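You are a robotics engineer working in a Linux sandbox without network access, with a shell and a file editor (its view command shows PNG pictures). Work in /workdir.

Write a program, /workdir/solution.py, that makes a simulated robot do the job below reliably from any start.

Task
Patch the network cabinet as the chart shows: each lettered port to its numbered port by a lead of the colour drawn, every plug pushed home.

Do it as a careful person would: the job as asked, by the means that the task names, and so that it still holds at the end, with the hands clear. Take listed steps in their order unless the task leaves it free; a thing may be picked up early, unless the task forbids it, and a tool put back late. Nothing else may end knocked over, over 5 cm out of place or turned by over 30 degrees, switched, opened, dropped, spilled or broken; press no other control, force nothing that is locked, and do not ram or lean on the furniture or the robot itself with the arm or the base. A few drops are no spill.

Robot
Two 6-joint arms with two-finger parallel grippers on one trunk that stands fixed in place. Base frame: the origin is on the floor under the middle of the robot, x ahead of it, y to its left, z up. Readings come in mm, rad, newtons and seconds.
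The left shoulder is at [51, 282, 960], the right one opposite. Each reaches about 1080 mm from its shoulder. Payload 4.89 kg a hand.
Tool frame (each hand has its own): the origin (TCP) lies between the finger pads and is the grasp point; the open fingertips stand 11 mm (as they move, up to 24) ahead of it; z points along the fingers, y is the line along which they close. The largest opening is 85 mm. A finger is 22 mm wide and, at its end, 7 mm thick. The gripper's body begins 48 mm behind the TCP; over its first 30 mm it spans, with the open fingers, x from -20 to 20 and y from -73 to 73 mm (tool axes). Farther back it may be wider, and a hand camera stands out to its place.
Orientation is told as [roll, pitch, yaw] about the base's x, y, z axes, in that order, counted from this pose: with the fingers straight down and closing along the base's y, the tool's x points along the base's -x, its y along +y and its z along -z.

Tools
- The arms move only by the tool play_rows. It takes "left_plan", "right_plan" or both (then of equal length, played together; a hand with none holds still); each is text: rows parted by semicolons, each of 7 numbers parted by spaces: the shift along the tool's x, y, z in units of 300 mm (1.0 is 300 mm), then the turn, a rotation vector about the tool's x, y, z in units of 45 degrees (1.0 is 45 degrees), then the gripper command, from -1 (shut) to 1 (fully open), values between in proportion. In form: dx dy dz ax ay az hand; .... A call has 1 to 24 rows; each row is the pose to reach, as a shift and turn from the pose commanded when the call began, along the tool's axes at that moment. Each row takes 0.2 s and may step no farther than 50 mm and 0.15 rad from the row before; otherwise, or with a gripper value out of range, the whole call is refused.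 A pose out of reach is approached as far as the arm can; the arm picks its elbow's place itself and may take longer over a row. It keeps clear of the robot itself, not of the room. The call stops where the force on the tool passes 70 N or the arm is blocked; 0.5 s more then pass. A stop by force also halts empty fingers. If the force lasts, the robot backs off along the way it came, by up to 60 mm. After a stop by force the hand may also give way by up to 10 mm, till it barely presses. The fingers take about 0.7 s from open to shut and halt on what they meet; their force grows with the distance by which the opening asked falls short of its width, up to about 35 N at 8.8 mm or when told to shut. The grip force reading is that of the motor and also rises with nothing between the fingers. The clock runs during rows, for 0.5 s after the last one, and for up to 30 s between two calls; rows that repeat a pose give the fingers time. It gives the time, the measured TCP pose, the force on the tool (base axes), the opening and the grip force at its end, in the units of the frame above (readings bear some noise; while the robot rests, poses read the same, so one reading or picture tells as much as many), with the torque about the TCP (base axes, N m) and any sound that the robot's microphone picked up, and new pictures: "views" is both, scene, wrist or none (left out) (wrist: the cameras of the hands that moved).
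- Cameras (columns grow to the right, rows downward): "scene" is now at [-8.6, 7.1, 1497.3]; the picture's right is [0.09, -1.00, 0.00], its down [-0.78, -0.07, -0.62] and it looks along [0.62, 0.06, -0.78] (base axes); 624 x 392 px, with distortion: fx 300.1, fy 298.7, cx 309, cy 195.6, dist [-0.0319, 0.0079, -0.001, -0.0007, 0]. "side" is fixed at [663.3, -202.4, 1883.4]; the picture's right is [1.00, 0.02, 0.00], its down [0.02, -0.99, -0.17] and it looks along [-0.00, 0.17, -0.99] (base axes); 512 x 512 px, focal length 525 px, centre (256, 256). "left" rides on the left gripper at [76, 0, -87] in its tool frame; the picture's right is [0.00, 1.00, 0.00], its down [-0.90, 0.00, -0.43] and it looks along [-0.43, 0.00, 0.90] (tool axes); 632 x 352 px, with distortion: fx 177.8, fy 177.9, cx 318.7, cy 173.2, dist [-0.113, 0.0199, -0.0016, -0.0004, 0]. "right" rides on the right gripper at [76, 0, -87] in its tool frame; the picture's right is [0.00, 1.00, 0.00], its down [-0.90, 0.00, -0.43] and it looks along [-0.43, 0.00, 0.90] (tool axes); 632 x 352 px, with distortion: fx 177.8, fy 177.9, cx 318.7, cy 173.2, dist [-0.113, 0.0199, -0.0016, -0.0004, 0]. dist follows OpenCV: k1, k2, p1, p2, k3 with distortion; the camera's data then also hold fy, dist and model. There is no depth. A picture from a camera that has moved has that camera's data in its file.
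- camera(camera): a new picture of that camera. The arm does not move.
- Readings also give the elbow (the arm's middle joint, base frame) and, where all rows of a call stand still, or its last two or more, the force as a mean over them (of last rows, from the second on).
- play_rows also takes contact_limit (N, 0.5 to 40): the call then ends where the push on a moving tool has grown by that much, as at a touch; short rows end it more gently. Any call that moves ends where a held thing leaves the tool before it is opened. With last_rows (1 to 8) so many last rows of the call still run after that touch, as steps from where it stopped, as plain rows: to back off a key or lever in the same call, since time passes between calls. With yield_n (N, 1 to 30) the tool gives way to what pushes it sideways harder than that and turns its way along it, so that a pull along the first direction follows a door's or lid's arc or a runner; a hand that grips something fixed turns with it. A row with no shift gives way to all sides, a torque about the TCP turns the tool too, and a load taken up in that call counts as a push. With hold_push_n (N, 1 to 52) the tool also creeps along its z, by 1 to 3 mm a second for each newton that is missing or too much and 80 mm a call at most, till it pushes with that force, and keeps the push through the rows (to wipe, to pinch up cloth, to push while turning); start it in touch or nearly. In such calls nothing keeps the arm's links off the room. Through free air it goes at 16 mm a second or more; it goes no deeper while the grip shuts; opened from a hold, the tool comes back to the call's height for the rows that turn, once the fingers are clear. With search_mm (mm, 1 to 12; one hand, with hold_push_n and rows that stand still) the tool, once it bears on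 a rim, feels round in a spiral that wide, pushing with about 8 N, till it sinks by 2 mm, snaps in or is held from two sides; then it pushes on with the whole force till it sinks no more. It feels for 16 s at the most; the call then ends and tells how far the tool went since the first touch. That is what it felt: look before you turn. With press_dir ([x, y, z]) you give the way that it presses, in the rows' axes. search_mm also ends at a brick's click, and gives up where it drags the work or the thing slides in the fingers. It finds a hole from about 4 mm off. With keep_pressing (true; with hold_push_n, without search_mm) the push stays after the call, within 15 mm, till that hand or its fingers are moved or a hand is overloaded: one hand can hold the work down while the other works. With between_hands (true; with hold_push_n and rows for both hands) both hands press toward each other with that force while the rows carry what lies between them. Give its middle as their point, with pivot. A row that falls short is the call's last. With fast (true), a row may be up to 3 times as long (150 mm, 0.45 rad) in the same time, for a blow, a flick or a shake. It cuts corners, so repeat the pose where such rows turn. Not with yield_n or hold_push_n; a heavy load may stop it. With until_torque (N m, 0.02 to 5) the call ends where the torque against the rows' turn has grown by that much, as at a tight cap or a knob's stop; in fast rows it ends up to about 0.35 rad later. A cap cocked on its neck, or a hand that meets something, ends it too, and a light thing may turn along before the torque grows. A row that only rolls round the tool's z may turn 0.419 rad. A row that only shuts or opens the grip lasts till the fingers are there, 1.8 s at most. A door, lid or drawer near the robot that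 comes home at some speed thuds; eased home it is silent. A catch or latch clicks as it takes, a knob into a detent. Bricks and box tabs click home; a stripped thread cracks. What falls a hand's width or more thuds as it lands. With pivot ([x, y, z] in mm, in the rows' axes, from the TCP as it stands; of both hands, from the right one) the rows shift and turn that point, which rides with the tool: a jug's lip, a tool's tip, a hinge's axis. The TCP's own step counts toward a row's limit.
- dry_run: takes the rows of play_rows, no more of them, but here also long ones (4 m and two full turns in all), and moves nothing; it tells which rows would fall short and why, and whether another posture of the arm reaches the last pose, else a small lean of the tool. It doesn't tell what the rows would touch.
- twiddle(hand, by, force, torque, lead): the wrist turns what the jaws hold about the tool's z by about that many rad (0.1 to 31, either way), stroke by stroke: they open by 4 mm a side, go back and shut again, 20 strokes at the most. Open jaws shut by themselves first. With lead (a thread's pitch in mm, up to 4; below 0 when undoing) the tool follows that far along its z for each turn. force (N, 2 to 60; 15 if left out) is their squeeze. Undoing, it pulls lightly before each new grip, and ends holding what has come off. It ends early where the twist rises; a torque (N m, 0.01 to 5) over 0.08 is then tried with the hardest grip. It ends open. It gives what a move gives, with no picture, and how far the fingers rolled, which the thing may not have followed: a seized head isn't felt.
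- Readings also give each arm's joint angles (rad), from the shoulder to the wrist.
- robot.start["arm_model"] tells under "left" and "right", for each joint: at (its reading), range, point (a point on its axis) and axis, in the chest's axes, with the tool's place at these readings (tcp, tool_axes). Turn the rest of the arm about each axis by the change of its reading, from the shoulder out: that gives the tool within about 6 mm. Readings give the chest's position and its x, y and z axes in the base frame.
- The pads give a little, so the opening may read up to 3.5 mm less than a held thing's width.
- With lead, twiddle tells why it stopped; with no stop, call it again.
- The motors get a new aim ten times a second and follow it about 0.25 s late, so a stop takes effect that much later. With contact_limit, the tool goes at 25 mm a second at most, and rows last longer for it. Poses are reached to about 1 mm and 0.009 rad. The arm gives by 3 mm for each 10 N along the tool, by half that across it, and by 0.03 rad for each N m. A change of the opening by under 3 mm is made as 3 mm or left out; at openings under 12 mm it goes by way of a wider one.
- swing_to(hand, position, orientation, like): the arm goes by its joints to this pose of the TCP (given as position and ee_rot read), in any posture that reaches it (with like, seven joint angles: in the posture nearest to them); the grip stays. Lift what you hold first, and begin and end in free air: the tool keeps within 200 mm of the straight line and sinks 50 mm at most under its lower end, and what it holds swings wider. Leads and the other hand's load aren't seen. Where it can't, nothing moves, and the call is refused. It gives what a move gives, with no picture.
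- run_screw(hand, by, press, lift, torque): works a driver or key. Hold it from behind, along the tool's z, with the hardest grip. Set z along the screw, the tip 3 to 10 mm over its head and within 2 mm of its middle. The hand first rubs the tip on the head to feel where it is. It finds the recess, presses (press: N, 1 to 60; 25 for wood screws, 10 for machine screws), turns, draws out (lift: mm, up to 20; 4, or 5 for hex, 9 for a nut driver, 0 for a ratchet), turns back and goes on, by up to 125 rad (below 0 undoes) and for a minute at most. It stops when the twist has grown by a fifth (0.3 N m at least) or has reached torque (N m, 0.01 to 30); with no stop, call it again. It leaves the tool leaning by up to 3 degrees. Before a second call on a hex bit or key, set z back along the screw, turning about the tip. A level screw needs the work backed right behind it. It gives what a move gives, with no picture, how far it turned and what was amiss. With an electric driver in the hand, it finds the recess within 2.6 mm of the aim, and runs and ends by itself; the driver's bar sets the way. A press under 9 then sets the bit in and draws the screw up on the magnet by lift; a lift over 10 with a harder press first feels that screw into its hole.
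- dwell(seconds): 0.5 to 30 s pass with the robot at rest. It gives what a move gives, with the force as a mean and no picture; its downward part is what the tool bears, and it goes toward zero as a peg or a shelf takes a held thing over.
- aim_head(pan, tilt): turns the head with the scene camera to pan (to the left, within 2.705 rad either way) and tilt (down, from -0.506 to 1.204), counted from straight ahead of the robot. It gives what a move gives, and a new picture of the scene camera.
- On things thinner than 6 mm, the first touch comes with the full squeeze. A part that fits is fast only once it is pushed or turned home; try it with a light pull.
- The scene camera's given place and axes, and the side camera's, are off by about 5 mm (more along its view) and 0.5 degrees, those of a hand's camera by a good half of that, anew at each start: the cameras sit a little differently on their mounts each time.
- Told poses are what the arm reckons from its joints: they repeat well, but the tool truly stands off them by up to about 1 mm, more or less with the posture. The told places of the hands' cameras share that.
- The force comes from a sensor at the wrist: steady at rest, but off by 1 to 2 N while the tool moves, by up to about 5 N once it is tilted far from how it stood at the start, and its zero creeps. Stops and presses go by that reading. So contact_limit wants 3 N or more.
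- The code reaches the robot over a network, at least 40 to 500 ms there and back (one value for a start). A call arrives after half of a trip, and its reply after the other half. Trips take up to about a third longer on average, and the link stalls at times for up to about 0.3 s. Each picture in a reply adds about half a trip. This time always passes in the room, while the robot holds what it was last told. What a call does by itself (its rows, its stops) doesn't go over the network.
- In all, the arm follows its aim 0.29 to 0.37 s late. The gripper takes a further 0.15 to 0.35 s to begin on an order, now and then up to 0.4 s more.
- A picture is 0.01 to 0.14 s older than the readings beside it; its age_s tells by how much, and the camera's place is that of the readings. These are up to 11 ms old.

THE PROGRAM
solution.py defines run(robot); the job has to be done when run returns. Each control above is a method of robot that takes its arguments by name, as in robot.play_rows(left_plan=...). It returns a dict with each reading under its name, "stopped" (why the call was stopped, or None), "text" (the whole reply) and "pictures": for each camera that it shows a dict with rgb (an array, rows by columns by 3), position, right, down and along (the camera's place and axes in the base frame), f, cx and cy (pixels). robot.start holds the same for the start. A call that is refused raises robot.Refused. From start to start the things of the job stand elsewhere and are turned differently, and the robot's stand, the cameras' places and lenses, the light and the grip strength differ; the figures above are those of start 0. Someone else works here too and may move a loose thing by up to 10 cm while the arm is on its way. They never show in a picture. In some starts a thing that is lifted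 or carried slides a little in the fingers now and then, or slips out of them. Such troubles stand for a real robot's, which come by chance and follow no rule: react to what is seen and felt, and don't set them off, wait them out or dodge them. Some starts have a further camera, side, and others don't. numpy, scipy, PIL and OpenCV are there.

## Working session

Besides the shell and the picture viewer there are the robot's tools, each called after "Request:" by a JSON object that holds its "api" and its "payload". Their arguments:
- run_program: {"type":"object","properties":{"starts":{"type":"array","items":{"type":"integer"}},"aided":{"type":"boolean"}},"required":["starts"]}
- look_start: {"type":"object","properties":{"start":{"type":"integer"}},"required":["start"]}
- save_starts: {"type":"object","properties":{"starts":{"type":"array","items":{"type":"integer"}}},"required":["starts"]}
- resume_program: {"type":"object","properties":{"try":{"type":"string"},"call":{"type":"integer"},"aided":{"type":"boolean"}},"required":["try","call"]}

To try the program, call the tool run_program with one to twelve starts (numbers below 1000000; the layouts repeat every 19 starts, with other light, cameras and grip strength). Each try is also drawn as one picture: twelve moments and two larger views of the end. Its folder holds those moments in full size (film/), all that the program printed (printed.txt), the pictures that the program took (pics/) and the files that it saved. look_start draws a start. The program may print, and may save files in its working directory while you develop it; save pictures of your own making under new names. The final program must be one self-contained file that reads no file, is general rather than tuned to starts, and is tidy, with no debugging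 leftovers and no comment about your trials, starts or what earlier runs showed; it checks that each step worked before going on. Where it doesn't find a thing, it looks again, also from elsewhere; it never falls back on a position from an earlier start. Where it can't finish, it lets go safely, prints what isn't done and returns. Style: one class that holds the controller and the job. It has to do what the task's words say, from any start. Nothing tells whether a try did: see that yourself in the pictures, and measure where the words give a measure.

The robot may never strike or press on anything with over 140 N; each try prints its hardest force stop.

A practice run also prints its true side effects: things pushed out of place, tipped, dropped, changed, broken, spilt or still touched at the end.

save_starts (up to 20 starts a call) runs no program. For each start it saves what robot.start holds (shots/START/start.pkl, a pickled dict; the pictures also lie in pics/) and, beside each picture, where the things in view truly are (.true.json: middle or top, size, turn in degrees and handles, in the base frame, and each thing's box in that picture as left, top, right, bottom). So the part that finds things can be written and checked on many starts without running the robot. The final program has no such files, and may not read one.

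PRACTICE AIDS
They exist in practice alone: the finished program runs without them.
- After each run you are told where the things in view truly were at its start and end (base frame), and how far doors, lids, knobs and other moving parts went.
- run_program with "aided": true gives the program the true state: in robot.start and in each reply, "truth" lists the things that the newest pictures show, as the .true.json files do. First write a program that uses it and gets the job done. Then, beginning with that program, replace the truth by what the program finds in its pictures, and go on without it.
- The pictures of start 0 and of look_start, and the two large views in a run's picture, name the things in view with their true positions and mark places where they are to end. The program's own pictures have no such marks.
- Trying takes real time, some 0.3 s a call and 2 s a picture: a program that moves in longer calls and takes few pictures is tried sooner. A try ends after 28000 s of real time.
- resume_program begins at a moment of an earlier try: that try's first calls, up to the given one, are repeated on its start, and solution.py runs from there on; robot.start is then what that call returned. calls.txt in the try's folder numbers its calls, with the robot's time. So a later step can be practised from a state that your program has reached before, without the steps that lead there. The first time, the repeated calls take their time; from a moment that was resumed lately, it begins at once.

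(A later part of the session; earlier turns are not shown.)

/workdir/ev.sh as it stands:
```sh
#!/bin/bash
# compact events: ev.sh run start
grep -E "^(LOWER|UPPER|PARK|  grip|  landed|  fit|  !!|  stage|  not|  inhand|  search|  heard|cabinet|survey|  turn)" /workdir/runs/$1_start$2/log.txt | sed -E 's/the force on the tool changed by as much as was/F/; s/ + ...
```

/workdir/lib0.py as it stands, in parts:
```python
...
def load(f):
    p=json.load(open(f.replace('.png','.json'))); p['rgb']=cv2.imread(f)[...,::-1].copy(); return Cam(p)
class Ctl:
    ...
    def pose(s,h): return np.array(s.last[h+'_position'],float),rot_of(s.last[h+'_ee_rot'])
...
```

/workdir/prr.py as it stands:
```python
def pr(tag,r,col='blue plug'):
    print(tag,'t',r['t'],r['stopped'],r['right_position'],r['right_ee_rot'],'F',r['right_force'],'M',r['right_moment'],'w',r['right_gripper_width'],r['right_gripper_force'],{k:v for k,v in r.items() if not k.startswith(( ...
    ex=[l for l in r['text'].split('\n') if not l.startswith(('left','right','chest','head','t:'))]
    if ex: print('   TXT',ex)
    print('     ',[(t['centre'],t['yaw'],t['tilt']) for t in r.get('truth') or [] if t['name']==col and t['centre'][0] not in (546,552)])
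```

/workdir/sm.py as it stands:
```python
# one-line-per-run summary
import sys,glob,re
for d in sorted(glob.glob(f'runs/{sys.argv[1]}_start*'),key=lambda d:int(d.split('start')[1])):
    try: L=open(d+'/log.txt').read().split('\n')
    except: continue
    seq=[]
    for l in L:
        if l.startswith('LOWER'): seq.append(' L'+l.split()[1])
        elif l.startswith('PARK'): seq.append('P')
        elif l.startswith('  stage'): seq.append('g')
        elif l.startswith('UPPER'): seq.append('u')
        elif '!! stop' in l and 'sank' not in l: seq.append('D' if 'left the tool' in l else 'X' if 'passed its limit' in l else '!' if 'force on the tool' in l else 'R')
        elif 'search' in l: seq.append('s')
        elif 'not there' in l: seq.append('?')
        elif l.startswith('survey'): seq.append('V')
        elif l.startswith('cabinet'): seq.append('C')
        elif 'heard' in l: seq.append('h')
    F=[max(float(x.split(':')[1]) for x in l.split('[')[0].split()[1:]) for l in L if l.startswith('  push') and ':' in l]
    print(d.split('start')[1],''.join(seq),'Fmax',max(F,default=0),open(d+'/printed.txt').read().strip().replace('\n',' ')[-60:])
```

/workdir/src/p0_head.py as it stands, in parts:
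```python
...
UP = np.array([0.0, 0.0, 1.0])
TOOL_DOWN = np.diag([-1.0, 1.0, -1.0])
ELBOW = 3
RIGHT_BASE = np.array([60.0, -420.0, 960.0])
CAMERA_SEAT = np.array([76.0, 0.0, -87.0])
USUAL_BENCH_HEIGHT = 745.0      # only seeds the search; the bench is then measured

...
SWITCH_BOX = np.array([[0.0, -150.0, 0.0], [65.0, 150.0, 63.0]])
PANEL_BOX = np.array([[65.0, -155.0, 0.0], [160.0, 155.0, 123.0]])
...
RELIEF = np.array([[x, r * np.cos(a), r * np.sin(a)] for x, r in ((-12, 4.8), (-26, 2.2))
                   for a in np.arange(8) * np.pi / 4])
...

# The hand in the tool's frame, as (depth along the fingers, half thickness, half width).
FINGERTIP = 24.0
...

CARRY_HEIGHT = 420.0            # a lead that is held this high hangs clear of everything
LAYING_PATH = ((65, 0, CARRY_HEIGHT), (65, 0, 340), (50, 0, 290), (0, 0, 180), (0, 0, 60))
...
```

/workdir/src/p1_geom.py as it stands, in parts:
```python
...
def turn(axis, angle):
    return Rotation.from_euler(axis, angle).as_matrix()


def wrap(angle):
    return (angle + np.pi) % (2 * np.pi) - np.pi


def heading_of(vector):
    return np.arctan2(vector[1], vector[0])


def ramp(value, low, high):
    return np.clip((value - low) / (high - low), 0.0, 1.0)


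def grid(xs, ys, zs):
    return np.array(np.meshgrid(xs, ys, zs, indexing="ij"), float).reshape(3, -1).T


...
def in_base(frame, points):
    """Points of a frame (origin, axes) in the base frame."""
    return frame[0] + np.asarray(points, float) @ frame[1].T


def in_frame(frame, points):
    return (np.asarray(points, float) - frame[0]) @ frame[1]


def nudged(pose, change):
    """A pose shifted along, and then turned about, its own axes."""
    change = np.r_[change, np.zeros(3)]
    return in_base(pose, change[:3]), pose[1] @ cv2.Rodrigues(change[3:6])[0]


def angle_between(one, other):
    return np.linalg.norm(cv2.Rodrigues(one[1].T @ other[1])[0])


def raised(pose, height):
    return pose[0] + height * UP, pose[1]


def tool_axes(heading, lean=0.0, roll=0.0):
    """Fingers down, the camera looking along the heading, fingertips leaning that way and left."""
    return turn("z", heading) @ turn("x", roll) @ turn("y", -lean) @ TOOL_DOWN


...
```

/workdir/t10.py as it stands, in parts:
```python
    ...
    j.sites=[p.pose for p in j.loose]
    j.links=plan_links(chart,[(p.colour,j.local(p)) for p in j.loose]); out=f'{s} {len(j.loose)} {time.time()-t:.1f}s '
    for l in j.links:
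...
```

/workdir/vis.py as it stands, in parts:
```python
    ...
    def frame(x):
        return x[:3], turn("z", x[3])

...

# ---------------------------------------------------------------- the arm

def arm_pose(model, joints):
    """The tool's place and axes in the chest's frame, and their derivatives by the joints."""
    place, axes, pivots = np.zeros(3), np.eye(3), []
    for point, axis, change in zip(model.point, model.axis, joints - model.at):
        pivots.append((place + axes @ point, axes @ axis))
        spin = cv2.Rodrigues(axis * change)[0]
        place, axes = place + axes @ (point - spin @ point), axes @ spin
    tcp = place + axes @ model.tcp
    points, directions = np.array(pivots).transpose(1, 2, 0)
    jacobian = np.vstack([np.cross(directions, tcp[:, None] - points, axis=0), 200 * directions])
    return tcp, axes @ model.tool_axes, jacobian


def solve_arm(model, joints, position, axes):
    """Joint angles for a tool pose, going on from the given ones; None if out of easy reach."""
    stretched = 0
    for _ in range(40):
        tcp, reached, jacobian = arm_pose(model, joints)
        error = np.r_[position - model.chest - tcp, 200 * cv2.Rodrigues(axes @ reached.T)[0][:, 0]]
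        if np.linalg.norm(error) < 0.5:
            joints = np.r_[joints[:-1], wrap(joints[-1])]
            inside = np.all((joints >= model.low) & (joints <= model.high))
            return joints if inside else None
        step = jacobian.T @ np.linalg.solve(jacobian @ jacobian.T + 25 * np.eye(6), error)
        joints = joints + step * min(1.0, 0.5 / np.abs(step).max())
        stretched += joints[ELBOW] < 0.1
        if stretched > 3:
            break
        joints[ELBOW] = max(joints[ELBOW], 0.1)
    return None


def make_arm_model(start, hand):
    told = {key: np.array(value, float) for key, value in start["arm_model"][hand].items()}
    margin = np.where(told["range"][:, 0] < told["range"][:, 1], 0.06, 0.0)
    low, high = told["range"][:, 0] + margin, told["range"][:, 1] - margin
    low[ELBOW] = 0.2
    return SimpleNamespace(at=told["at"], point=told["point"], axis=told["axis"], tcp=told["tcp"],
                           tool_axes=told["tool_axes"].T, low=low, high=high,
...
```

```bash
cd /workdir && python3 sm.py 010; grep plan runs/010_start28/log.txt; W=250 ./ev.sh 010 28 | cut -c1-250
```

```text
20 CV L1u L2u L3u L0g L0u L4u L5u L6P! L6g! L6g L6u L7u Fmax 18.0 16 1435.5
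21 CV L1u L2u L3u L4u L5u L0u L6!! L6!! L6!! L6RR L6RR L6!! L6!! L6!! Fmax 17.0 Not done: H to 7 (red). Not done: F to 8 (yellow). 12 1213.2
22 CV L1u L0hu L2u L3g! L3u L4g! L4u L5u! L6Pu L7u Fmax 27.0 16 1309.2
23 CV L1g L1u L2u L0u L3u L4u L5u L6PRR L6!! L6C!! L6RRR L6RR L6RR L6!! L6RR Fmax 28.0 Not done: H to 7 (red). Not done: F to 8 (yellow). 12 1526.6
25 CV L1! L1g L1g L1g L1uuuu L2u L0u L3u L4uuusu L5? L5? L5? L5g L5uuu L6Pg L6!!!!!!!!!!!!!!!! L6! L6g L6 L6g L6! L6su L7Cu Fmax 33.0 16 2697.1
27 CV L3su L4g L4!!!!!!!!!!!!!!!! L4Cg!!!!!!!!!!!!!!!!! L4CC!! L4g!! L4!!!!!!!!!!!!!!!!! L4CP!h!!!h!s! L4g Fmax 26.0 . Not done: H to 7 (red). Not done: F to 8 (yellow). 0 920.8
28 CV L1g L1su L2u L3us L0hu L4 L4!!!!!!!! L4! L4!! L4!!!!!!! L4P!g! L4Pu L5g L5g! L5hV? L5? L5!g L5g L5g L5g Fmax 29.0 Not done: H to 7 (red). Not done: F to 8 (yellow). 10 1883.9
31 CV L2g! L2u L1su L0u L3su L4u L5uu L6Pu L7u Fmax 24.0 16 1253.8
34 CV L4!! L4Cuuuuuuuu Fmax 22.0  Not done: C to 2 (blue). Not done: B to 1 (yellow). 1 560.6
35 CV L1u L2u L3u L4u L5g L5u L0u L6! L6!! L6! L6!! L6!! L6! L6!! L6 Fmax 22.0 Not done: H to 7 (red). Not done: F to 8 (yellow). 12 1263.7
36 CV L1u L2u L3u L4u L0u L5u L6g L6u L7u Fmax 22.0 16 1169.5
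37 CV L0u L1u L2 L2g L2uu L3u L4u L5u L6P L6VVVV L6 L6VVVV L6 L6 L6 L6VVVV Fmax 20.0 Not done: H to 7 (red). Not done: F to 8 (yellow). 12 1715.5
plan [(1, -1), (2, -1), (3, -1), (0, 1), (4, -1), (5, -1), (6, -1), (7, -1)]
C;V;
LOWER 1 blue -1 36.1; fit [-111.5 137.8 6.4] [0 0.02 -1.61] 0.23; grip 13.9 a-4 l0.15 T sh-0.6 c0.0; stage 1.0;
LOWER 1 blue -1 104.2; fit [-70.4 -8.1 6.2] [0.05 -0.02 -0.03] 0.15; grip 13.9 a-4 l0.15 T sh0.2 c0.0; inhand [-1.65 -0.27] tilt 0.156 0.26; landed -67 -129 -1.64 1 F; landed -33 116 -0.25 1 0.01; !! it sank and bears again, or is held from two sid a
UPPER 10 202.4; fit [-32.4 -40.2 8.1] [-0.02 0.11 -0.5 ] 0.2; grip 13.9 a-4 l0.26 T sh0.2 c0.0; inhand [0.64 -0.73] tilt -0.001 0.2;
LOWER 2 blue -1 245.1; fit [-23.6 197.9 6.4] [-0.04 0.01 -1.71] 0.18; grip 13.9 a-4 l0.15 T sh0.6 c0.0; inhand [0.93 -0.55] tilt 0.002 0.23; landed -51 124 -0.42 1 0.0;
UPPER 8 323.9; fit [-52.9 -77.2 6.3] [0.02 0 -0.55] 0.22; grip 13.9 a-4 l0.16 T sh0.1 c0.0; inhand [0.84 -0.85] tilt -0.003 0.29;
LOWER 3 red -1 368.2; fit [76.1 264.2 6.7] [0 0.01 -1.45] 0.24; grip 13.9 a-4 l0.15 T sh0.4 c0.0; inhand [0.88 -0.96] tilt -0.001 0.25; landed -51 119 -0.42 1 0.0;
UPPER 12 451.2; fit [-51.2 -103.4 6.8] [0.02 0 -0.54] 0.19; grip 13.9 a-4 l0.15 T sh0.5 c0.0; inhand [-1.29 -0.48] tilt 0.131 0.26; !! it sank and bears again, or is held from two sid at [43 -15 112.]; search [8.3 0.7 -0.2] None;
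LOWER 0 yellow 1 510.2; fit [-117.6 -173.5 6.7] [0.02 -0 1.84] 0.27; grip 13.9 a-4 l0 T sh0.2 c0.0; heard thud; inhand [1.46 -0.38] tilt -0.039 0.29; landed -22 104 0.1 1 0.04;
UPPER 9 601.9; fit [-22.8 211.4 6.6] [-0.01 -0 0.3 ] 0.24; grip 13.9 a-4 l0.15 T sh-0.2 c0.0; inhand [0.64 -0.65] tilt -0.012 0.21;
LOWER 4 green -1 645.7; fit [-66 -212.7 7.9] [-0.01 -0.06 -1.22] 0.39; grip 13.9 a-4 l0.15 T sh0.4 c0.0; inhand [2.51 -0.47] tilt 0.161 0.26;
LOWER 4 green -1 753.3; fit [-97.1 -31.9 6.2] [-0 0.02 0.76] 0.3; grip 13.9 a-4 l0.15 T sh2.1 c0.12; !! F at [-100 -35 163.]; !! F at [-107 -35 158.]; inhand [-2.76 -1.06] tilt 0.131 0.88; !! F at [-67 -85 45.];
LOWER 4 green -1 875.0; fit [-55 -95.2 3.2] [-0.47 -0.05 -2.05] 0.25; !! F at [-53 -87 33.]; grip 12.8 a-4 l0.15 T sh7.1 c0.0;
LOWER 4 green -1 901.2; fit [164.2 219.9 6.2] [0.02 -0.01 -2.35] 0.18; grip 13.9 a-4 l0.15 T sh0.3 c0.0; inhand [0.82 -0.67] tilt 0.008 0.25; landed -56 131 2.55 0.73 0.23; !! F at [-55 -104 55.]; !! F at [-55 -103 45.];
LOWER 4 green -1 982.9; fit [-48.9 -87.1 14 ] [-0.04 0.21 -0.32] 0.25; !! F at [-51 -87 37.]; grip 14.5 a-4 l0.13 T sh2.6 c0.05; !! F at [-50 -85 167.]; !! F at [-62 -93 163.]; inhand [1.01 -0.72] tilt -0.027 0.28; !! F at [-55 -88 167.]; !! F at [-6
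LOWER 4 green -1 1099.4;
PARK green [-68 204 0.] 1108.6; fit [-62.4 -169.1 6.5] [0.01 -0 -0.21] 0.21; !! F at [-71 -167 36.]; grip 13.3 a-4 l0.15 T sh9.7 c0.0; fit [-65.4 -126.6 7.9] [0.03 -0.05 -1.54] 0.46; grip 11.9 a-4 l0.15 T sh0.1 c0.0; stage -1.0; !! F at [-82 -85 38.]
LOWER 4 green -1 1194.6;
PARK green [-68 204 0.] 1203.9; fit [-65.5 -72.3 -3.6] [0.35 -0.59 0.49] 0.43; grip 11.9 a-20 l0.16 F sh1.2 c0.01; fit [-62.6 -82.5 11.1] [-0.01 0.08 0.09] 0.18; grip 13.9 a-4 l0.16 T sh-0.1 c0.04; inhand [1.28 -0.83] tilt 0.005 0.23;
UPPER 11 1351.1; fit [-47 -114.3 5.9] [0.01 -0.01 -0.42] 0.24; grip 13.9 a-4 l0.15 T sh-0.1 c0.0; inhand [0.93 -0.55] tilt 0.006 0.18;
LOWER 5 green -1 1393.9; fit [-38.2 200.3 6.3] [-0.06 -0.06 -1.75] 0.46; grip 11.9 a-4 l0.15 T sh0.5 c0.0; stage -1.0;
LOWER 5 green -1 1460.9; fit [-76.5 -115.8 8.5] [0.48 -0.16 0.05] 0.36; grip 11.9 a-4 l0.14 T sh-0.5 c0.0; stage -1.0; !! F at [-83 -115 31.];
LOWER 5 green -1 1527.1; heard thud;V; not there;
LOWER 5 green -1 1582.8; not there;
LOWER 5 green -1 1603.3; fit [-41 19 28.4] [-0.53 -0.14 -1.15] 0.51; !! F at [-47 29 54.]; grip 18.3 a-4 l0.16 T sh5.6 c0.08; stage 1.0;
LOWER 5 green -1 1673.2; fit [-89.3 -197.2 7.2] [-0.24 -0.01 0.24] 0.28; grip 13.9 a-4 l0.15 T sh-0 c0.0; stage 1.0;
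LOWER 5 green -1 1739.3; fit [-77.5 -197 8.1] [-0.04 -0.01 0.47] 0.28; grip 13.9 a-4 l0.15 T sh0.1 c0.0; stage 1.0;
LOWER 5 green -1 1805.6; fit [-75.7 -196.7 7.1] [-0.06 -0 0.49] 0.24; grip 13.9 a-4 l0.15 T sh-0.4 c0.0; stage 1.0;
```

View /workdir/runs/010_start28/film.png

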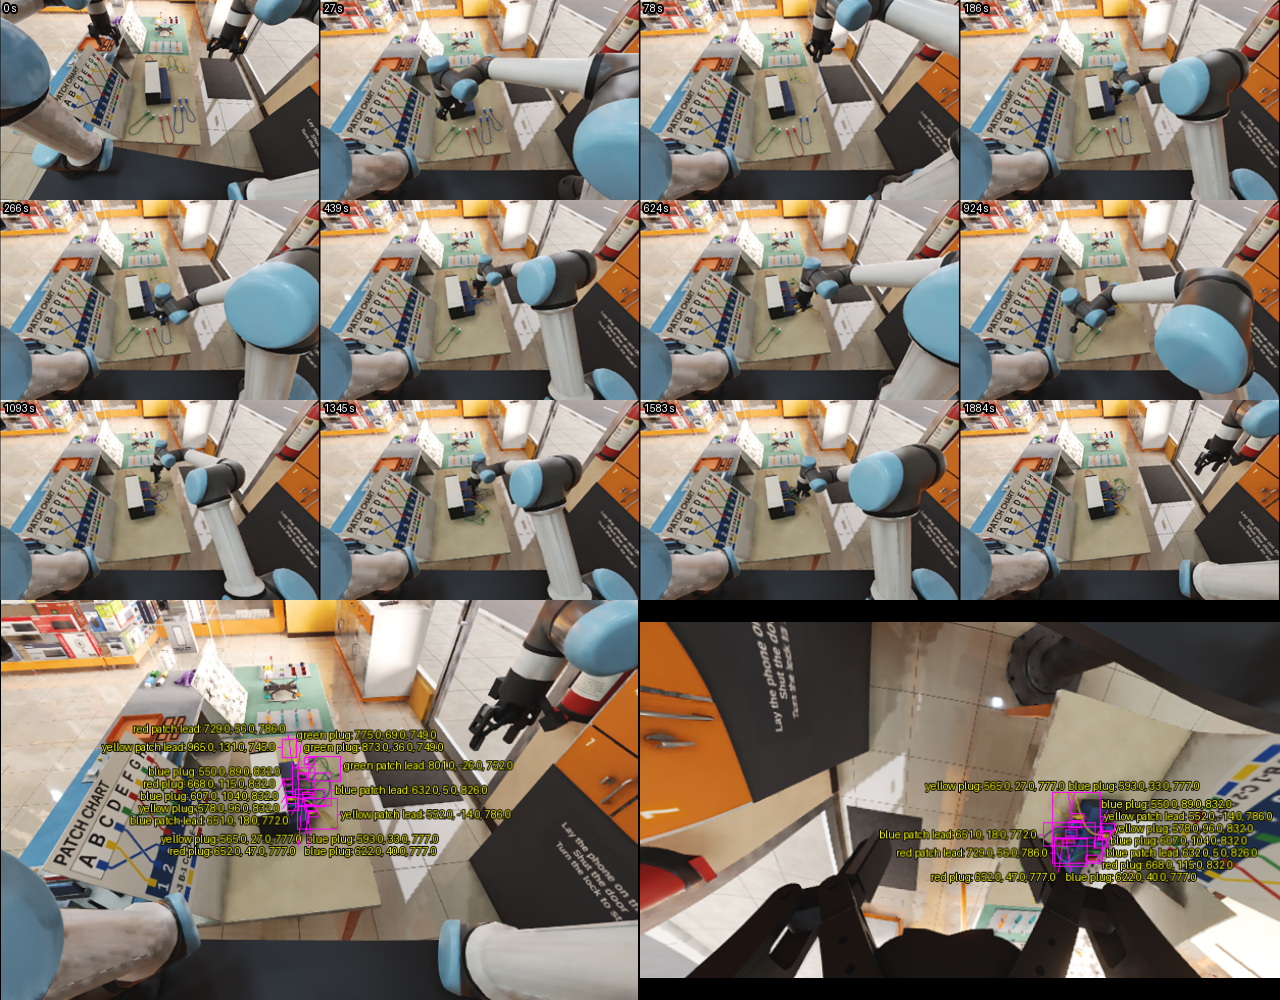

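```bash
cd /workdir && W=230 ./ev.sh 010 20 | tail -10; W=230 ./ev.sh 010 22 | tail -15; W=230 ./ev.sh 010 37 | sed -n 6,10p;  W=230 ./ev.sh 010 34 | sed -n 2,5p; grep -h landed runs/010_start*/log.txt | awk '$6!="False"{printf "(%s %s %s %s) ", $2,$3,$4,$6}'
```

```text
UPPER 14 850.8; fit [-52.8 -161.1 5.6] [0.07 -0.02 -0.52] 0.24; grip 13.9 a-4 l0.15 T sh0.1 c0.0; inhand [-0.93 -1.62] tilt 0.118 0.73;
LOWER 6 red -1 895.6;
PARK yellow [-149 195 0.] 907.2; fit [-22 -203.7 6.7] [-0 -0.02 1.26] 0.19; grip 13.9 a6 l0.01 F sh0.4 c0.0; fit [77.6 -215.1 7.4] [0.01 -0 1.41] 0.13; !! F at [66 -211 46.]; grip 0 a-4 l-0.15 F sh18.7 c0.0;
LOWER 6 red -1 1019.4; fit [77.9 -215 6.5] [-0.01 -0.01 1.41] 0.13; grip 14.9 a-20 l-0.22 F sh1.5 c0.0; stage -1.0; !! F at [-89 -145 32.];
LOWER 6 red -1 1106.4; fit [-73.5 -216.5 5.2] [0.05 -0.01 -0.28] 0.22; grip 13.9 a-4 l0.15 T sh-0.1 c0.0; stage 1.0;
LOWER 6 red -1 1172.3; fit [-80.3 -192 8.2] [0 0.18 -0.17] 0.22; grip 13.9 a-4 l0.17 T sh-0.3 c0.0; inhand [0.25 -0 ] tilt 0.017 0.53; landed -52 134 -0.48 0.98 0.0;
UPPER 15 1252.3; fit [-51.8 -208 6.4] [0.02 0.01 -0.57] 0.21; grip 13.9 a-4 l0.15 T sh-0.1 c0.0; inhand [1.41 0.27] tilt -0.066 0.82;
LOWER 7 yellow -1 1296.6; fit [-122.6 205 8.6] [-0.04 0.18 -1.08] 0.29; grip 13.9 a-4 l0.18 T sh-0.1 c0.0; inhand [-0.6 -0.3] tilt 0.044 0.72; landed -53 118 -0.3 0.98 0.0;
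UPPER 13 1376.7; fit [-51.7 -223.6 6 ] [-0.03 -0.01 -0.55] 0.4; grip 13.9 a-4 l0.15 T sh-0.2 c0.0; inhand [0.94 0.02] tilt -0.022 0.66;

UPPER 8 382.7; fit [-48.7 -69.6 5.7] [0.03 -0 -0.47] 0.18; grip 14 a-4 l0.16 T sh0.1 c0.0; inhand [-0.44 1.84] tilt 0.014 0.25;
LOWER 3 red -1 428.0; fit [27.8 -214.9 6.2] [-0.01 -0.02 1.49] 0.13; grip 15.1 a-4 l-0.22 F sh-0.4 c0.0; stage -1.0; !! F at [-74 -54 30.];
LOWER 3 red -1 512.5; fit [-74.8 -50.5 9.8] [-0.02 0.23 -0.07] 0.17; grip 14 a-4 l0.15 T sh-0.1 c0.0; inhand [0.75 1.85] tilt 0.001 0.22; landed -46 107 -0.18 1 0.01;
UPPER 12 592.4; fit [-42 -94.3 5.7] [-0.02 -0.01 -0.43] 0.16; grip 14 a-4 l0.14 T sh-0 c0.0; inhand [1 1.53] tilt -0.022 0.51;
LOWER 4 green -1 634.6; fit [-84.1 -171.8 5.1] [0 -0 -1.11] 0.23; grip 14 a-4 l0.15 T sh-0.1 c0.0; stage 1.0; !! F at [-81 -170 32.];
LOWER 4 green -1 701.0; fit [-78.5 -108.2 7 ] [0.01 0 -0.23] 0.19; grip 14 a-4 l0.14 T sh0.1 c0.0; inhand [0.8 2.07] tilt 0.031 0.29; landed -60 104 -0.01 1 0.0;
UPPER 11 780.6; fit [-53.9 -122.1 5.9] [-0.05 0.02 -0.22] 0.19; grip 14 a-4 l0.15 T sh-0.3 c0.0; inhand [1.42 1.5 ] tilt -0.032 0.47;
LOWER 5 green -1 830.1; fit [144.6 216.4 6.5] [0.02 0 -2.04] 0.22; grip 14 a-4 l0.15 T sh0.1 c0.0; inhand [0.96 1.97] tilt 0.021 0.34; landed -56 115 -0.36 1 0.0;
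UPPER 14 913.2; fit [-52.9 -161.5 5.2] [-0.01 -0 -0.54] 0.25; !! F at [-59 -159 30.]; grip 14 a-4 l0.15 T sh3.4 c0.0; inhand [-1.5 0.47] tilt 0.133 0.69;
LOWER 6 red -1 959.3;
PARK yellow [-49 293 0.] 969.6; fit [-61.1 -200.3 6.1] [0 -0.01 1.16] 0.17; grip 14 a6 l0 F sh0.2 c0.0; fit [62.1 217 6.4] [-0 0 -1.75] 0.2; grip 14 a-4 l0.16 T sh-0.1 c0.0; inhand [1.35 1.83] tilt 0.027 0.34; landed -55 122 -0.36
UPPER 15 1118.2; fit [-52.1 -196 5.1] [-0.03 0 -0.58] 0.18; grip 14 a-4 l0.15 T sh-0.1 c0.0; inhand [-0.94 1.77] tilt 0.045 0.52;
LOWER 7 yellow -1 1164.8; fit [-17.4 287.6 7.4] [0.01 0.17 -1.76] 0.23; grip 14 a-4 l0.17 T sh-0.3 c0.0; inhand [-0.29 1.86] tilt 0.01 0.45; landed -52 119 -0.36 1 0.0;
UPPER 13 1250.7; fit [-50.4 -224.5 5.3] [-0.04 -0.02 -0.56] 0.27; grip 14 a-4 l0.23 T sh0.3 c0.0; inhand [0.61 1.97] tilt 0.043 0.35;

LOWER 2 blue -1 305.3; fit [-107.9 220.5 4.7] [0.01 0 -1.53] 0.2; grip 14.1 a-4 l0.15 T sh-0.2 c0.0; inhand [-2.19 1.07] tilt 0.03 0.36; landed -60 96 -0.26 0.99 0.13;
LOWER 2 blue -1 415.0; fit [-58.8 -24.2 9.4] [0.02 0.14 0.06] 0.21; grip 2.9 a-36 l0.13 F sh0.1 c0.0; stage -1.0;
LOWER 2 blue -1 480.9; fit [-73.5 -24.7 10.7] [0.15 0.11 0.05] 0.23; grip 14.1 a-4 l0.12 T sh-0.3 c0.08; inhand [-0.36 1.79] tilt 0.027 0.28; landed -32 63 0.26 1 0.07;
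UPPER 8 562.4; fit [-23.4 -30.7 5.1] [0.02 0.01 -0.06] 0.35; grip 3.3 a-60 l0.15 F sh0.2 c0.0;
UPPER 8 599.4; fit [-64.2 -64.5 5.6] [-0.03 0.02 -0.18] 0.15; grip 14.1 a-4 l0.15 T sh0.2 c0.0; inhand [0.82 1.48] tilt -0.017 0.29;
LOWER 4 green -1 49.2; fit [-84.1 -122.2 6.2] [-0.01 -0.01 2.38] 0.26; grip 14 a-4 l0.15 T sh-0.1 c0.0; !! F at [-79 -127 255.]; inhand [-1.25 0.86] tilt 0.119 0.36; landed -64 126 1.68 1 0.0; !! F at [-42 -16 55.];
LOWER 4 green -1 145.5;C; fit [-40.5 -74.2 8.5] [-0.21 0.18 0.01] 0.23; grip 14 a-4 l0.18 T sh-0.3 c0.0; inhand [-0.82 0.61] tilt -0.02 0.37; landed -72 123 1.57 1 0.0;
UPPER 11 243.3; fit [-72.4 -133.2 7.3] [-0.02 -0.09 1.53] 0.43; grip 12 a-4 l0.15 T sh0.4 c0.0;
UPPER 11 282.9; fit [-83.9 -132.9 6.7] [-0.07 -0.12 0.7 ] 0.34; grip 12 a-4 l0.18 T sh-0 c0.0;
(-53 108 -0.3 0.0) (-61 127 -0.3 0.0) (-59 122 -0.13 0.0) (-57 96 0.05 0.03) (-46 112 -0.3 0.0) (-55 115 -0.3 0.0) (-52 134 -0.48 0.0) (-53 118 -0.3 0.0) (-38 106 -0.28 0.0) (-52 113 -0.28 0.07) (-48 110 -0.28 0.0) (-34 110 -0.46 0.0) (-54 119 -0.28 0.0) (-41 118 0.24 0.0) (-50 112 -0.36 0.0) (-35 126 0.17 0.0) (-53 113 -0.36 0.0) (-46 107 -0.18 0.01) (-60 104 -0.01 0.0) (-56 115 -0.36 0.0) (-55 122 -0.36 0.0) (-52 119 -0.36 0.0) (-61 102 -0.23 0.0) (-50 112 -0.23 0.0) (-44 112 0.12 0.03) (-49 112 -0.23 0.0) (-50 107 -0.23 0.0) (-51 110 -0.23 0.0) (-42 112 -0.23 0.04) (-48 107 -0.23 0.01) (-43 112 0.29 0.0) (-49 109 -0.41 0.0) (-59 110 -0.23 0.02) (-50 96 -0.23 0.0) (-31 73 0.29 0.16) (-47 110 -0.23 0.0) (-55 112 -0.06 0.0) (-33 116 -0.25 0.01) (-51 124 -0.42 0.0) (-51 119 -0.42 0.0) (-22 104 0.1 0.04) (-56 131 2.55 0.23) (-53 103 -0.21 0.0) (-49 113 0.31 0.0) (-49 114 0.31 0.01) (-52 116 -0.39 0.0) (-50 109 -0.21 0.0) (-48 111 -0.21 0.0) (-51 112 -0.39 0.0) (-46 111 -0.21 0.0) (-64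 126 1.68 0.0) (-72 123 1.57 0.0) (-52 111 -0.12 0.01) (-48 109 -0.29 0.0) (-49 109 -0.29 0.0) (-32 111 -0.47 0.01) (-62 95 -0.29 0.0) (-39 119 0.23 0.0) (-50 113 -0.4 0.0) (-49 115 -0.23 0.01) (-49 115 -0.23 0.0) (-46 114 -0.23 0.0) (-46 117 0.3 0.0) (-45 89 -0.05 0.0) (-63 104 0.12 0.0) (-47 116 -0.23 0.0) (-52 113 -0.26 0.0) (-30 111 -0.61 0.01) (-60 96 -0.26 0.13) (-32 63 0.26 0.07) (-51 108 -0.26 0.0) (-44 113 -0.26 0.0) (-48 108 -0.26 0.0) 
```

```bash
cd /workdir && sed -n 1,32p runs/010_start34/log.txt | cut -c1-220 | sed 's/  */ /g'; python3 - <<'E'
import pickle,numpy as np,cv2
for s in range(19):
    st=pickle.load(open(f'shots/{s}/start.pkl','rb')); print(np.round(np.array(st['chest position'])+st['arm_model']['right']['point'][0]).tolist(),end=' ')
im=cv2.imread('runs/010_start34/film.png'); cv2.imwrite('/tmp/m.png',cv2.resize(im[:600],None,fx=1.3,fy=1.3,interpolation=cv2.INTER_CUBIC))
E
```

```text
chart #1 [340, 430, 1380] 0.6 True True
 pic #1 [-65. 0. 111.]
 pic #2 [-73. -18. 101.]
 pic #3 [-58. 1. 96.]
 pic #4 [-73. 17. 101.]
cabinet (array([ 1.5 , -2.85, -2.11]), 0.0, array([ 1.38, 1.25, -1.7 ]))
 pic #5 [-61. 253. 214.]
 pic #6 [151. 258. 213.]
 pic #7 [-79. -28. 213.]
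 pic #8 [ -84. -241. 215.]
 pic #9 [ 111. -188. 214.]
 pic #10 [208. -99. 213.]
 pic #11 [229. 82. 213.]
 pic #12 [ 52. 372. 213.]
survey 8 [4 4 4 4] [(0, -59, 194), (0, -19, 214), (0, 156, -228), (0, 198, -237), (1, -84, -124), (1, -53, -92), (1, 54, 265), (1, 97, 271), (2, -174, 59), (2, -148, 201), (2, -130, 68), (2, -105, 211), (3, -149, -262), 
plan [(4, -1), (5, -1), (6, -1), (7, -1), (3, 1), (2, 1), (1, 1), (0, 1)]
LOWER 4 green -1 49.2
 pic #13 [ -62. -166. 182.]
 pic #14 [-61. -65. 183.]
 track 13 of 16 plugs 0 [0.12 0.3 ]
 zone []
 pic #15 [ -14. -200. 212.]
 cand [ -84. -124.] 0.98 side -1.0 (True, 0.0, 0.02) True
 cand [-53. -92.] 0.96 side 1.0 (True, 0.35, 0.03) True
 pic #16 [-125. -196. 110.]
 pic #17 [ -72. -135. 85.]
 fit [ -84.1 -122.2 6.2] [-0.01 -0.01 2.38] 0.26
 grip 14.0 along -4.0 skew 0.0 [-3.8 0.1 20.8] 0.15 True short -0.1 crowd 0.0
 !! stop the force on the tool changed by as much as was at [ -79. -127. 255.] off [ -0. 0. -165.] 94.0
 pic #18 [-54. -15. 55.]
 inhand [-1.25 0.86] tilt 0.119 0.36
 landed -64 126 1.68 1.0 0.0
[60.0, -420.0, 960.0] [60.0, -420.0, 960.0] [60.0, -420.0, 960.0] [60.0, -420.0, 960.0] [60.0, -420.0, 960.0] [60.0, -420.0, 960.0] [60.0, -420.0, 960.0] [60.0, -420.0, 960.0] [60.0, -420.0, 960.0] [60.0, -420.0, 960.0] [60.0, -420.0, 960.0] [60.0, -420.0, 960.0] [60.0, -420.0, 960.0] [60.0, -420.0, 960.0] [60.0, -420.0, 960.0] [60.0, -420.0, 960.0] [60.0, -420.0, 960.0] [60.0, -420.0, 960.0] [60.0, -420.0, 960.0] 
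```

View /tmp/m.png

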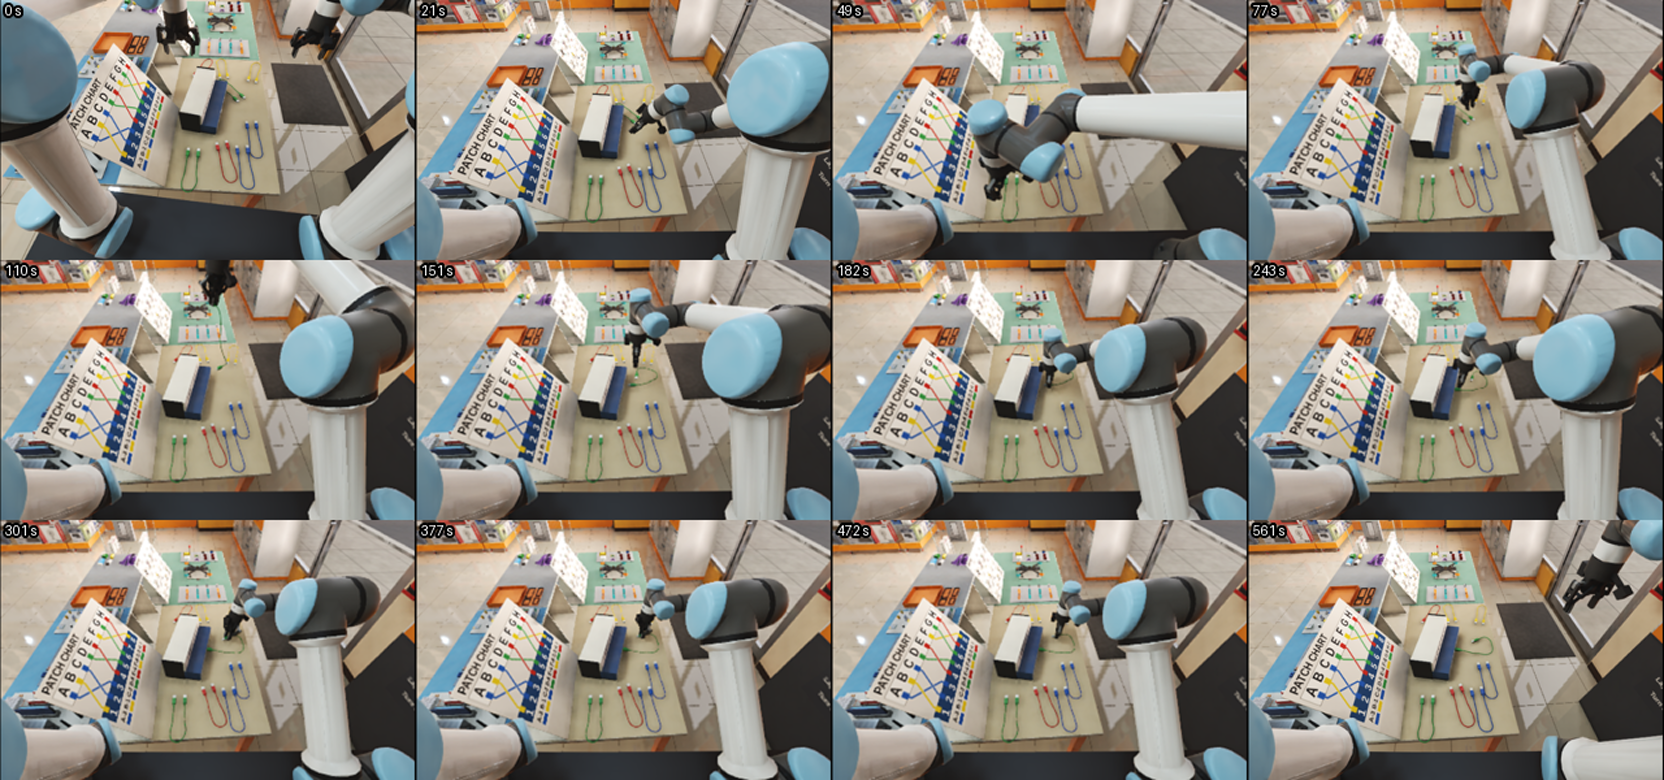

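```bash
cd /workdir && cp -r src src_010 && python3 - <<'E'
import re
p=open('src/p0_head.py').read()
p=p.replace('''ELBOW = 3
RIGHT_BASE = np.array([60.0, -420.0, 960.0])
CAMERA_SEAT = np.array([76.0, 0.0, -87.0])
''','')
a=p.index('# The hand in the tool'); b=p.index('CARRY_HEIGHT =')
p=p[:a]+'''# The right arm.  Its hand stands off the plane of its upper arm and forearm by the wrist's offset.
ARM_BASE = np.array([60.0, -420.0, 960.0])
UPPER_ARM, FOREARM, WRIST_OFFSET, WRIST_LENGTH, HAND_LENGTH = 425.0, 392.0, 134.0, 100.0, 242.0
WRIST_RADIUS, BODY_RADIUS = 42.0, 51.0

# The hand in the tool's frame.  The jaws are given as (depth, half thickness, half width).
FINGERTIP = 24.0
CAMERA_SEAT = np.array([76.0, 0.0, -87.0])
JAW_SHAPE = np.array([(-80, 20, 67), (-48, 20, 55), (-30, 15, 46), (-12, 11, 31), (5, 11, 23), (22, 11, 19)])
GRIP_PLACES = (-4.0, 6.0, -14.0, 19.0, -22.0, -38.0, -60.0)     # along a plug; the first suits a port
SNUG, WIDE = 21.0, 85.0         # the fingers' openings round a plug and for looking

'''+p[b:]
open('src/p0_head.py','w').write(p)

p=open('src/p1_geom.py').read()
p=p.replace('''def tool_axes(heading, lean=0.0, roll=0.0):
    """Fingers down, the camera looking along the heading, fingertips leaning that way and left."""
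    return turn("z", heading) @ turn("x", roll) @ turn("y", -lean) @ TOOL_DOWN
''','''def backed_off(pose, distance):
    """A tool pose drawn back along the fingers till they are clear of a plug, and then raised."""
    return raised(nudged(pose, [0, 0, -15]), distance - 15)


def tool_axes(heading, lean=0.0, roll=0.0):
    """Fingers down, the camera looking along the heading, fingertips leaning that way and left."""
    return turn("ZXY", np.stack([heading, roll, -lean], -1)) @ TOOL_DOWN
''')
open('src/p1_geom.py','w').write(p)

open('src/p6_arm.py','w').write('''

# ---------------------------------------------------------------- the arm

def arm_posture(pose):
    """For one tool pose or many: the wrist's three joints, and the elbow's bend (0 if out of reach)."""
    position, axes = pose
    last = position - HAND_LENGTH * axes[..., 2]
    x, y, _ = np.moveaxis(last - ARM_BASE, -1, 0)
    swing = np.arctan2(y, x) - np.arcsin(WRIST_OFFSET / np.maximum(np.hypot(x, y), WRIST_OFFSET))
    inward = np.stack([-np.sin(swing), np.cos(swing), 0 * swing], -1)
    outward = np.cross(axes[..., 2], inward)
    outward /= np.linalg.norm(outward, axis=-1, keepdims=True)
    middle = last - WRIST_LENGTH * outward
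    first = middle - WRIST_OFFSET * inward
    span = np.linalg.norm(first - ARM_BASE, axis=-1)
    bend = np.arccos(np.clip((span ** 2 - UPPER_ARM ** 2 - FOREARM ** 2) / (2 * UPPER_ARM * FOREARM), -1, 1))
    return np.array([first, middle, last]), bend * (np.sum(outward * axes[..., 0], -1) < 0.99)


def reaches(pose, bend=0.2):
    """Whether the arm reaches a pose with its elbow still bent so far."""
    return arm_posture(pose)[1] >= bend


def hand_outline():
    """Points on the outside of the nearly shut hand and its camera, in the tool's frame."""
    depths = np.linspace(JAW_SHAPE[0, 0], JAW_SHAPE[-1, 0], 13)
    sizes = np.array([np.interp(depths, JAW_SHAPE[:, 0], column) for column in JAW_SHAPE.T[[1, 2, 0]]]).T
    jaws = (sizes[:, None] * grid([-1, 1], np.linspace(-1, 1, 7), [1])).reshape(-1, 3)
    radius, angle, depth = grid([BODY_RADIUS], np.arange(20) * np.pi / 10, np.linspace(-190, -70, 9)).T
    body = np.c_[radius * np.cos(angle), radius * np.sin(angle), depth]
    return np.vstack([jaws, body, CAMERA_SEAT + grid([-20, 20], [-45, 0, 45], [0, -25])])


HAND_OUTLINE = hand_outline()


def gaps_to_cabinet(cabinet, points):
    local = in_frame(cabinet, points)
    return np.minimum(*(np.linalg.norm(local - np.clip(local, *box), axis=-1) for box in (SWITCH_BOX, PANEL_BOX)))


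def clearance(cabinet, pose):
    """For one tool pose or many: how far the hand and the wrist stay off the cabinet."""
    joints, _ = arm_posture(pose)
    wrist = np.concatenate(np.linspace(joints[:-1], joints[1:], 7))
    hand = pose[0] + np.einsum("...ij,pj->p...i", pose[1], HAND_OUTLINE)
    return np.minimum(gaps_to_cabinet(cabinet, hand).min(0), gaps_to_cabinet(cabinet, wrist).min(0) - WRIST_RADIUS)


def tool_heading(pose):
    """The tool's heading, unwrapped so that it stays within the wrist's turning range."""
    position, axes = pose
    outward = heading_of(position - ARM_BASE) - 0.17
    return outward + wrap(heading_of(np.cross(axes[:, 1], UP)) - outward)


def between(start, end, share):
    """A pose on the way from one to another, turning the way that the wrist can."""
    first, last = tool_heading(start), tool_heading(end)
    near, far = turn("z", -first) @ start[1], turn("z", -last) @ end[1]
    lean = near @ cv2.Rodrigues(share * cv2.Rodrigues(near.T @ far)[0])[0]
    return start[0] + share * (end[0] - start[0]), turn("z", first + share * (last - first)) @ lean


def path_rows(waypoints, step):
    """Poses along the waypoints, each within a row's limits of the one before."""
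    poses = []
    for start, end in zip(waypoints, waypoints[1:]):
        swing = 10 * angle_between(start, between(start, end, 0.1))
        count = int(np.ceil(max(np.linalg.norm(end[0] - start[0]) / step, swing / 0.14, 1)))
        poses += [between(start, end, (i + 1) / count) for i in range(count)]
    return poses


def within_reach(pose, bend=0.35, pivot=None):
    """The pose, eased as far as reach demands: the wrist leans toward the shoulder, and then draws in."""
    pivot = pose[0] if pivot is None else pivot
    inward = (ARM_BASE - pivot) * [1, 1, 0]
    inward /= np.linalg.norm(inward)
    for amount in np.arange(0, 1.6, 0.05):
        lean = cv2.Rodrigues(min(amount, 0.6) * np.cross(UP, inward))[0]
        eased = pivot + lean @ (pose[0] - pivot) + 300 * max(amount - 0.6, 0) * inward, lean @ pose[1]
        if reaches(eased, bend):
            return eased
    return pose


def route(start, end):
    """Waypoints within reach from one pose to another."""
    count = len(path_rows([start, end], 40)) // 3 + 2
    return [within_reach(between(start, end, share)) for share in np.linspace(0, 1, count)]


def plan_grip(cabinet, pose, along=GRIP_PLACES[0]):
    """The best grip so far along a plug at a pose, or None.  In a direct grip, it can go into a port."""
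    skews, leans, rolls = grid(np.linspace(-1, 1, 9), np.linspace(-0.75, 0.75, 41), np.linspace(-0.3, 0.3, 13)).T
    axes = tool_axes(heading_of(pose[1][:, 0]) + skews, leans, rolls)
    by_cable = along < RELIEF[:, 0].min()
    middle = in_base(pose, [along, 0, 0])
    middle = middle + UP * max(cabinet[0][2] + 6 - middle[2], 0)
    sags = 11 * abs(np.sin(leans)) + 14 * abs(np.sin(rolls)) - (6.5 if by_cable else 5.3)
    positions = middle - axes[..., 2] * (FINGERTIP - sags / axes[:, 2, 2])[:, None]
    bends = arm_posture((positions, axes))[1]
    slants = leans - np.arcsin(pose[1][2, 0])
    direct = (abs(skews) < 0.1) & (abs(rolls) < 0.11) & (slants > -0.03) & (slants < 0.4)
    costs = (abs(skews) * (0.5 if by_cable else 1) + 0.7 * abs(slants - 0.15) + 3 * abs(rolls) + 0.6 * ~direct
             + ramp(bends, 0.3, 0.2) * 0.2)
    allowed = np.flatnonzero((bends >= 0.2) & (abs(rolls) < 0.11 if by_cable else abs(skews) < 0.6))
    for batch in np.array_split(allowed[np.argsort(costs[allowed])], len(allowed) // 40 + 1):
        for i in batch[clearance(cabinet, (positions[batch], axes[batch])) > 4]:
            return SimpleNamespace(pose=(positions[i], axes[i]), along=along, skew=skews[i], cost=costs[i],
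                                   opening=SNUG + 22 * abs(skews[i]), direct=direct[i] and along == GRIP_PLACES[0])
    return None
''')
E
cat > t19.py <<'E'
from vis import *; from dl import *; import time
F=pickle.load(open('far.pkl','rb'))
st=pickle.load(open('shots/2/start.pkl','rb'))
print(arm_posture((np.array(st['right_position']),tool_axes(0.)))[1],st['right_joint angles'])
for s,(cab,P) in F.items():
    for p in sorted(P,key=lambda p:in_frame(cab,p[0])[0]):
        out=f'{s:2d} {in_frame(cab,p[0])[:2].round()}'; t=time.time()
        for a in GRIP_PLACES:
            if a>0: continue
            g=plan_grip(cab,p,a)
            if g:
                h=heading_of(p[1][:,0])+g.skew; z=g.pose[1][:,2]@turn('z',h)
                out+=f' |{a:.0f}: s{g.skew:.2f} l{np.arctan2(z[0],-z[2]):.2f} r{np.arcsin(z[1]):.2f} c{g.cost:.1f}'
            else: out+=f' |{a:.0f}: -'
        if s in (1,2,3,4,5,9,15,16,18): print(out.replace('0.','.'),f'{time.time()-t:.1f}s')
E
cat src/p[0-8]*.py > vis.py; python3 t19.py
```

```text
1.4767807299252342 [0.007, 0.253, 0.0, 1.475, 1.728, 1.571, 0.007]
 1 [  76. -215.] |-4: - |-14: s.25 l-.27 r-.29 c2.0 |-22: s.00 l-.24 r-.29 c1.9 |-38: s.75 l-.45 r.00 c1.4 |-60: s.75 l-.56 r.00 c1.5 0.1s
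 1 [ 119. -223.] |-4: - |-14: - |-22: - |-38: s1.00 l-.68 r-.04 c1.8 |-60: s.75 l-.71 r-.08 c2.0 0.1s
 2 [ 195. -22.] |-4: s.50 l-.42 r-.18 c2.1 |-14: s.50 l-.45 r-.13 c2.0 |-22: s.50 l-.49 r-.09 c1.8 |-38: s.50 l-.56 r-.04 c1.5 |-60: s.75 l-.75 r.04 c1.8 0.1s
 2 [ 235. -204.] |-4: s.00 l-.53 r.04 c1.2 |-14: s.00 l-.56 r.04 c1.3 |-22: s.00 l-.60 r.04 c1.4 |-38: - |-60: - 0.0s
 3 [  29. -216.] |-4: s.00 l-.30 r-.10 c1.2 |-14: s.00 l-.38 r-.09 c1.3 |-22: s.00 l-.41 r-.09 c1.3 |-38: s.00 l-.49 r-.04 c1.3 |-60: s.50 l-.60 r-.00 c1.4 0.0s
 3 [  73. -218.] |-4: - |-14: - |-22: - |-38: s.75 l-.56 r-.04 c1.7 |-60: s.75 l-.71 r-.00 c1.6 0.1s
 4 [ 199. -26.] |-4: s.25 l-.56 r-.04 c1.6 |-14: s.25 l-.53 r-.13 c1.8 |-22: s.25 l-.57 r-.13 c1.9 |-38: s1.00 l-.60 r.00 c1.7 |-60: - 0.0s
 4 [ 239. -278.] |-4: - |-14: - |-22: - |-38: - |-60: - 0.0s
 5 [ 243. -19.] |-4: s-.50 l.49 r.00 c1.3 |-14: s-.50 l.49 r.00 c1.3 |-22: s-.50 l.49 r.00 c1.3 |-38: s-.50 l.52 r-.00 c1.1 |-60: s-.50 l.52 r-.00 c1.1 0.0s
 5 [ 283. -211.] |-4: s-.50 l.72 r-.11 c2.0 |-14: s-.50 l.72 r-.11 c2.0 |-22: s-.50 l.76 r-.11 c2.0 |-38: s-.75 l.68 r.00 c1.3 |-60: s-1.00 l.52 r.00 c1.4 0.0s
 9 [  77. -238.] |-4: s.25 l-.50 r-.22 c2.1 |-14: s.25 l-.53 r-.09 c1.7 |-22: s.25 l-.60 r-.08 c1.7 |-38: s.50 l-.75 r-.00 c1.5 |-60: - 0.1s
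 9 [ 119. -228.] |-4: - |-14: - |-22: - |-38: - |-60: - 0.1s
15 [ 156. -227.] |-4: s.00 l-.12 r-.25 c1.5 |-14: s.00 l-.19 r-.25 c1.6 |-22: s.00 l-.23 r-.24 c1.6 |-38: s.50 l-.41 r-.00 c1.2 |-60: s.50 l-.49 r-.00 c1.3 0.1s
15 [ 197. -237.] |-4: s.50 l-.31 r-.29 c2.5 |-14: s.50 l-.39 r-.23 c2.3 |-22: s.50 l-.42 r-.23 c2.2 |-38: s1.00 l-.56 r-.00 c1.6 |-60: s1.00 l-.64 r-.00 c1.7 0.1s
16 [ 152. -209.] |-4: s.00 l-.04 r-.25 c1.5 |-14: s.00 l-.11 r-.20 c1.5 |-22: s.00 l-.19 r-.15 c1.4 |-38: s.25 l-.30 r-.05 c1.3 |-60: s.25 l-.45 r-.00 c1.1 0.1s
16 [ 196. -206.] |-4: - |-14: - |-22: - |-38: s1.00 l-.49 r.00 c1.5 |-60: s.75 l-.56 r.00 c1.5 0.1s
18 [ 183. -201.] |-4: - |-14: - |-22: - |-38: - |-60: s.75 l-.64 r.00 c1.7 0.1s
18 [ 226. -189.] |-4: - |-14: - |-22: - |-38: - |-60: - 0.1s
```

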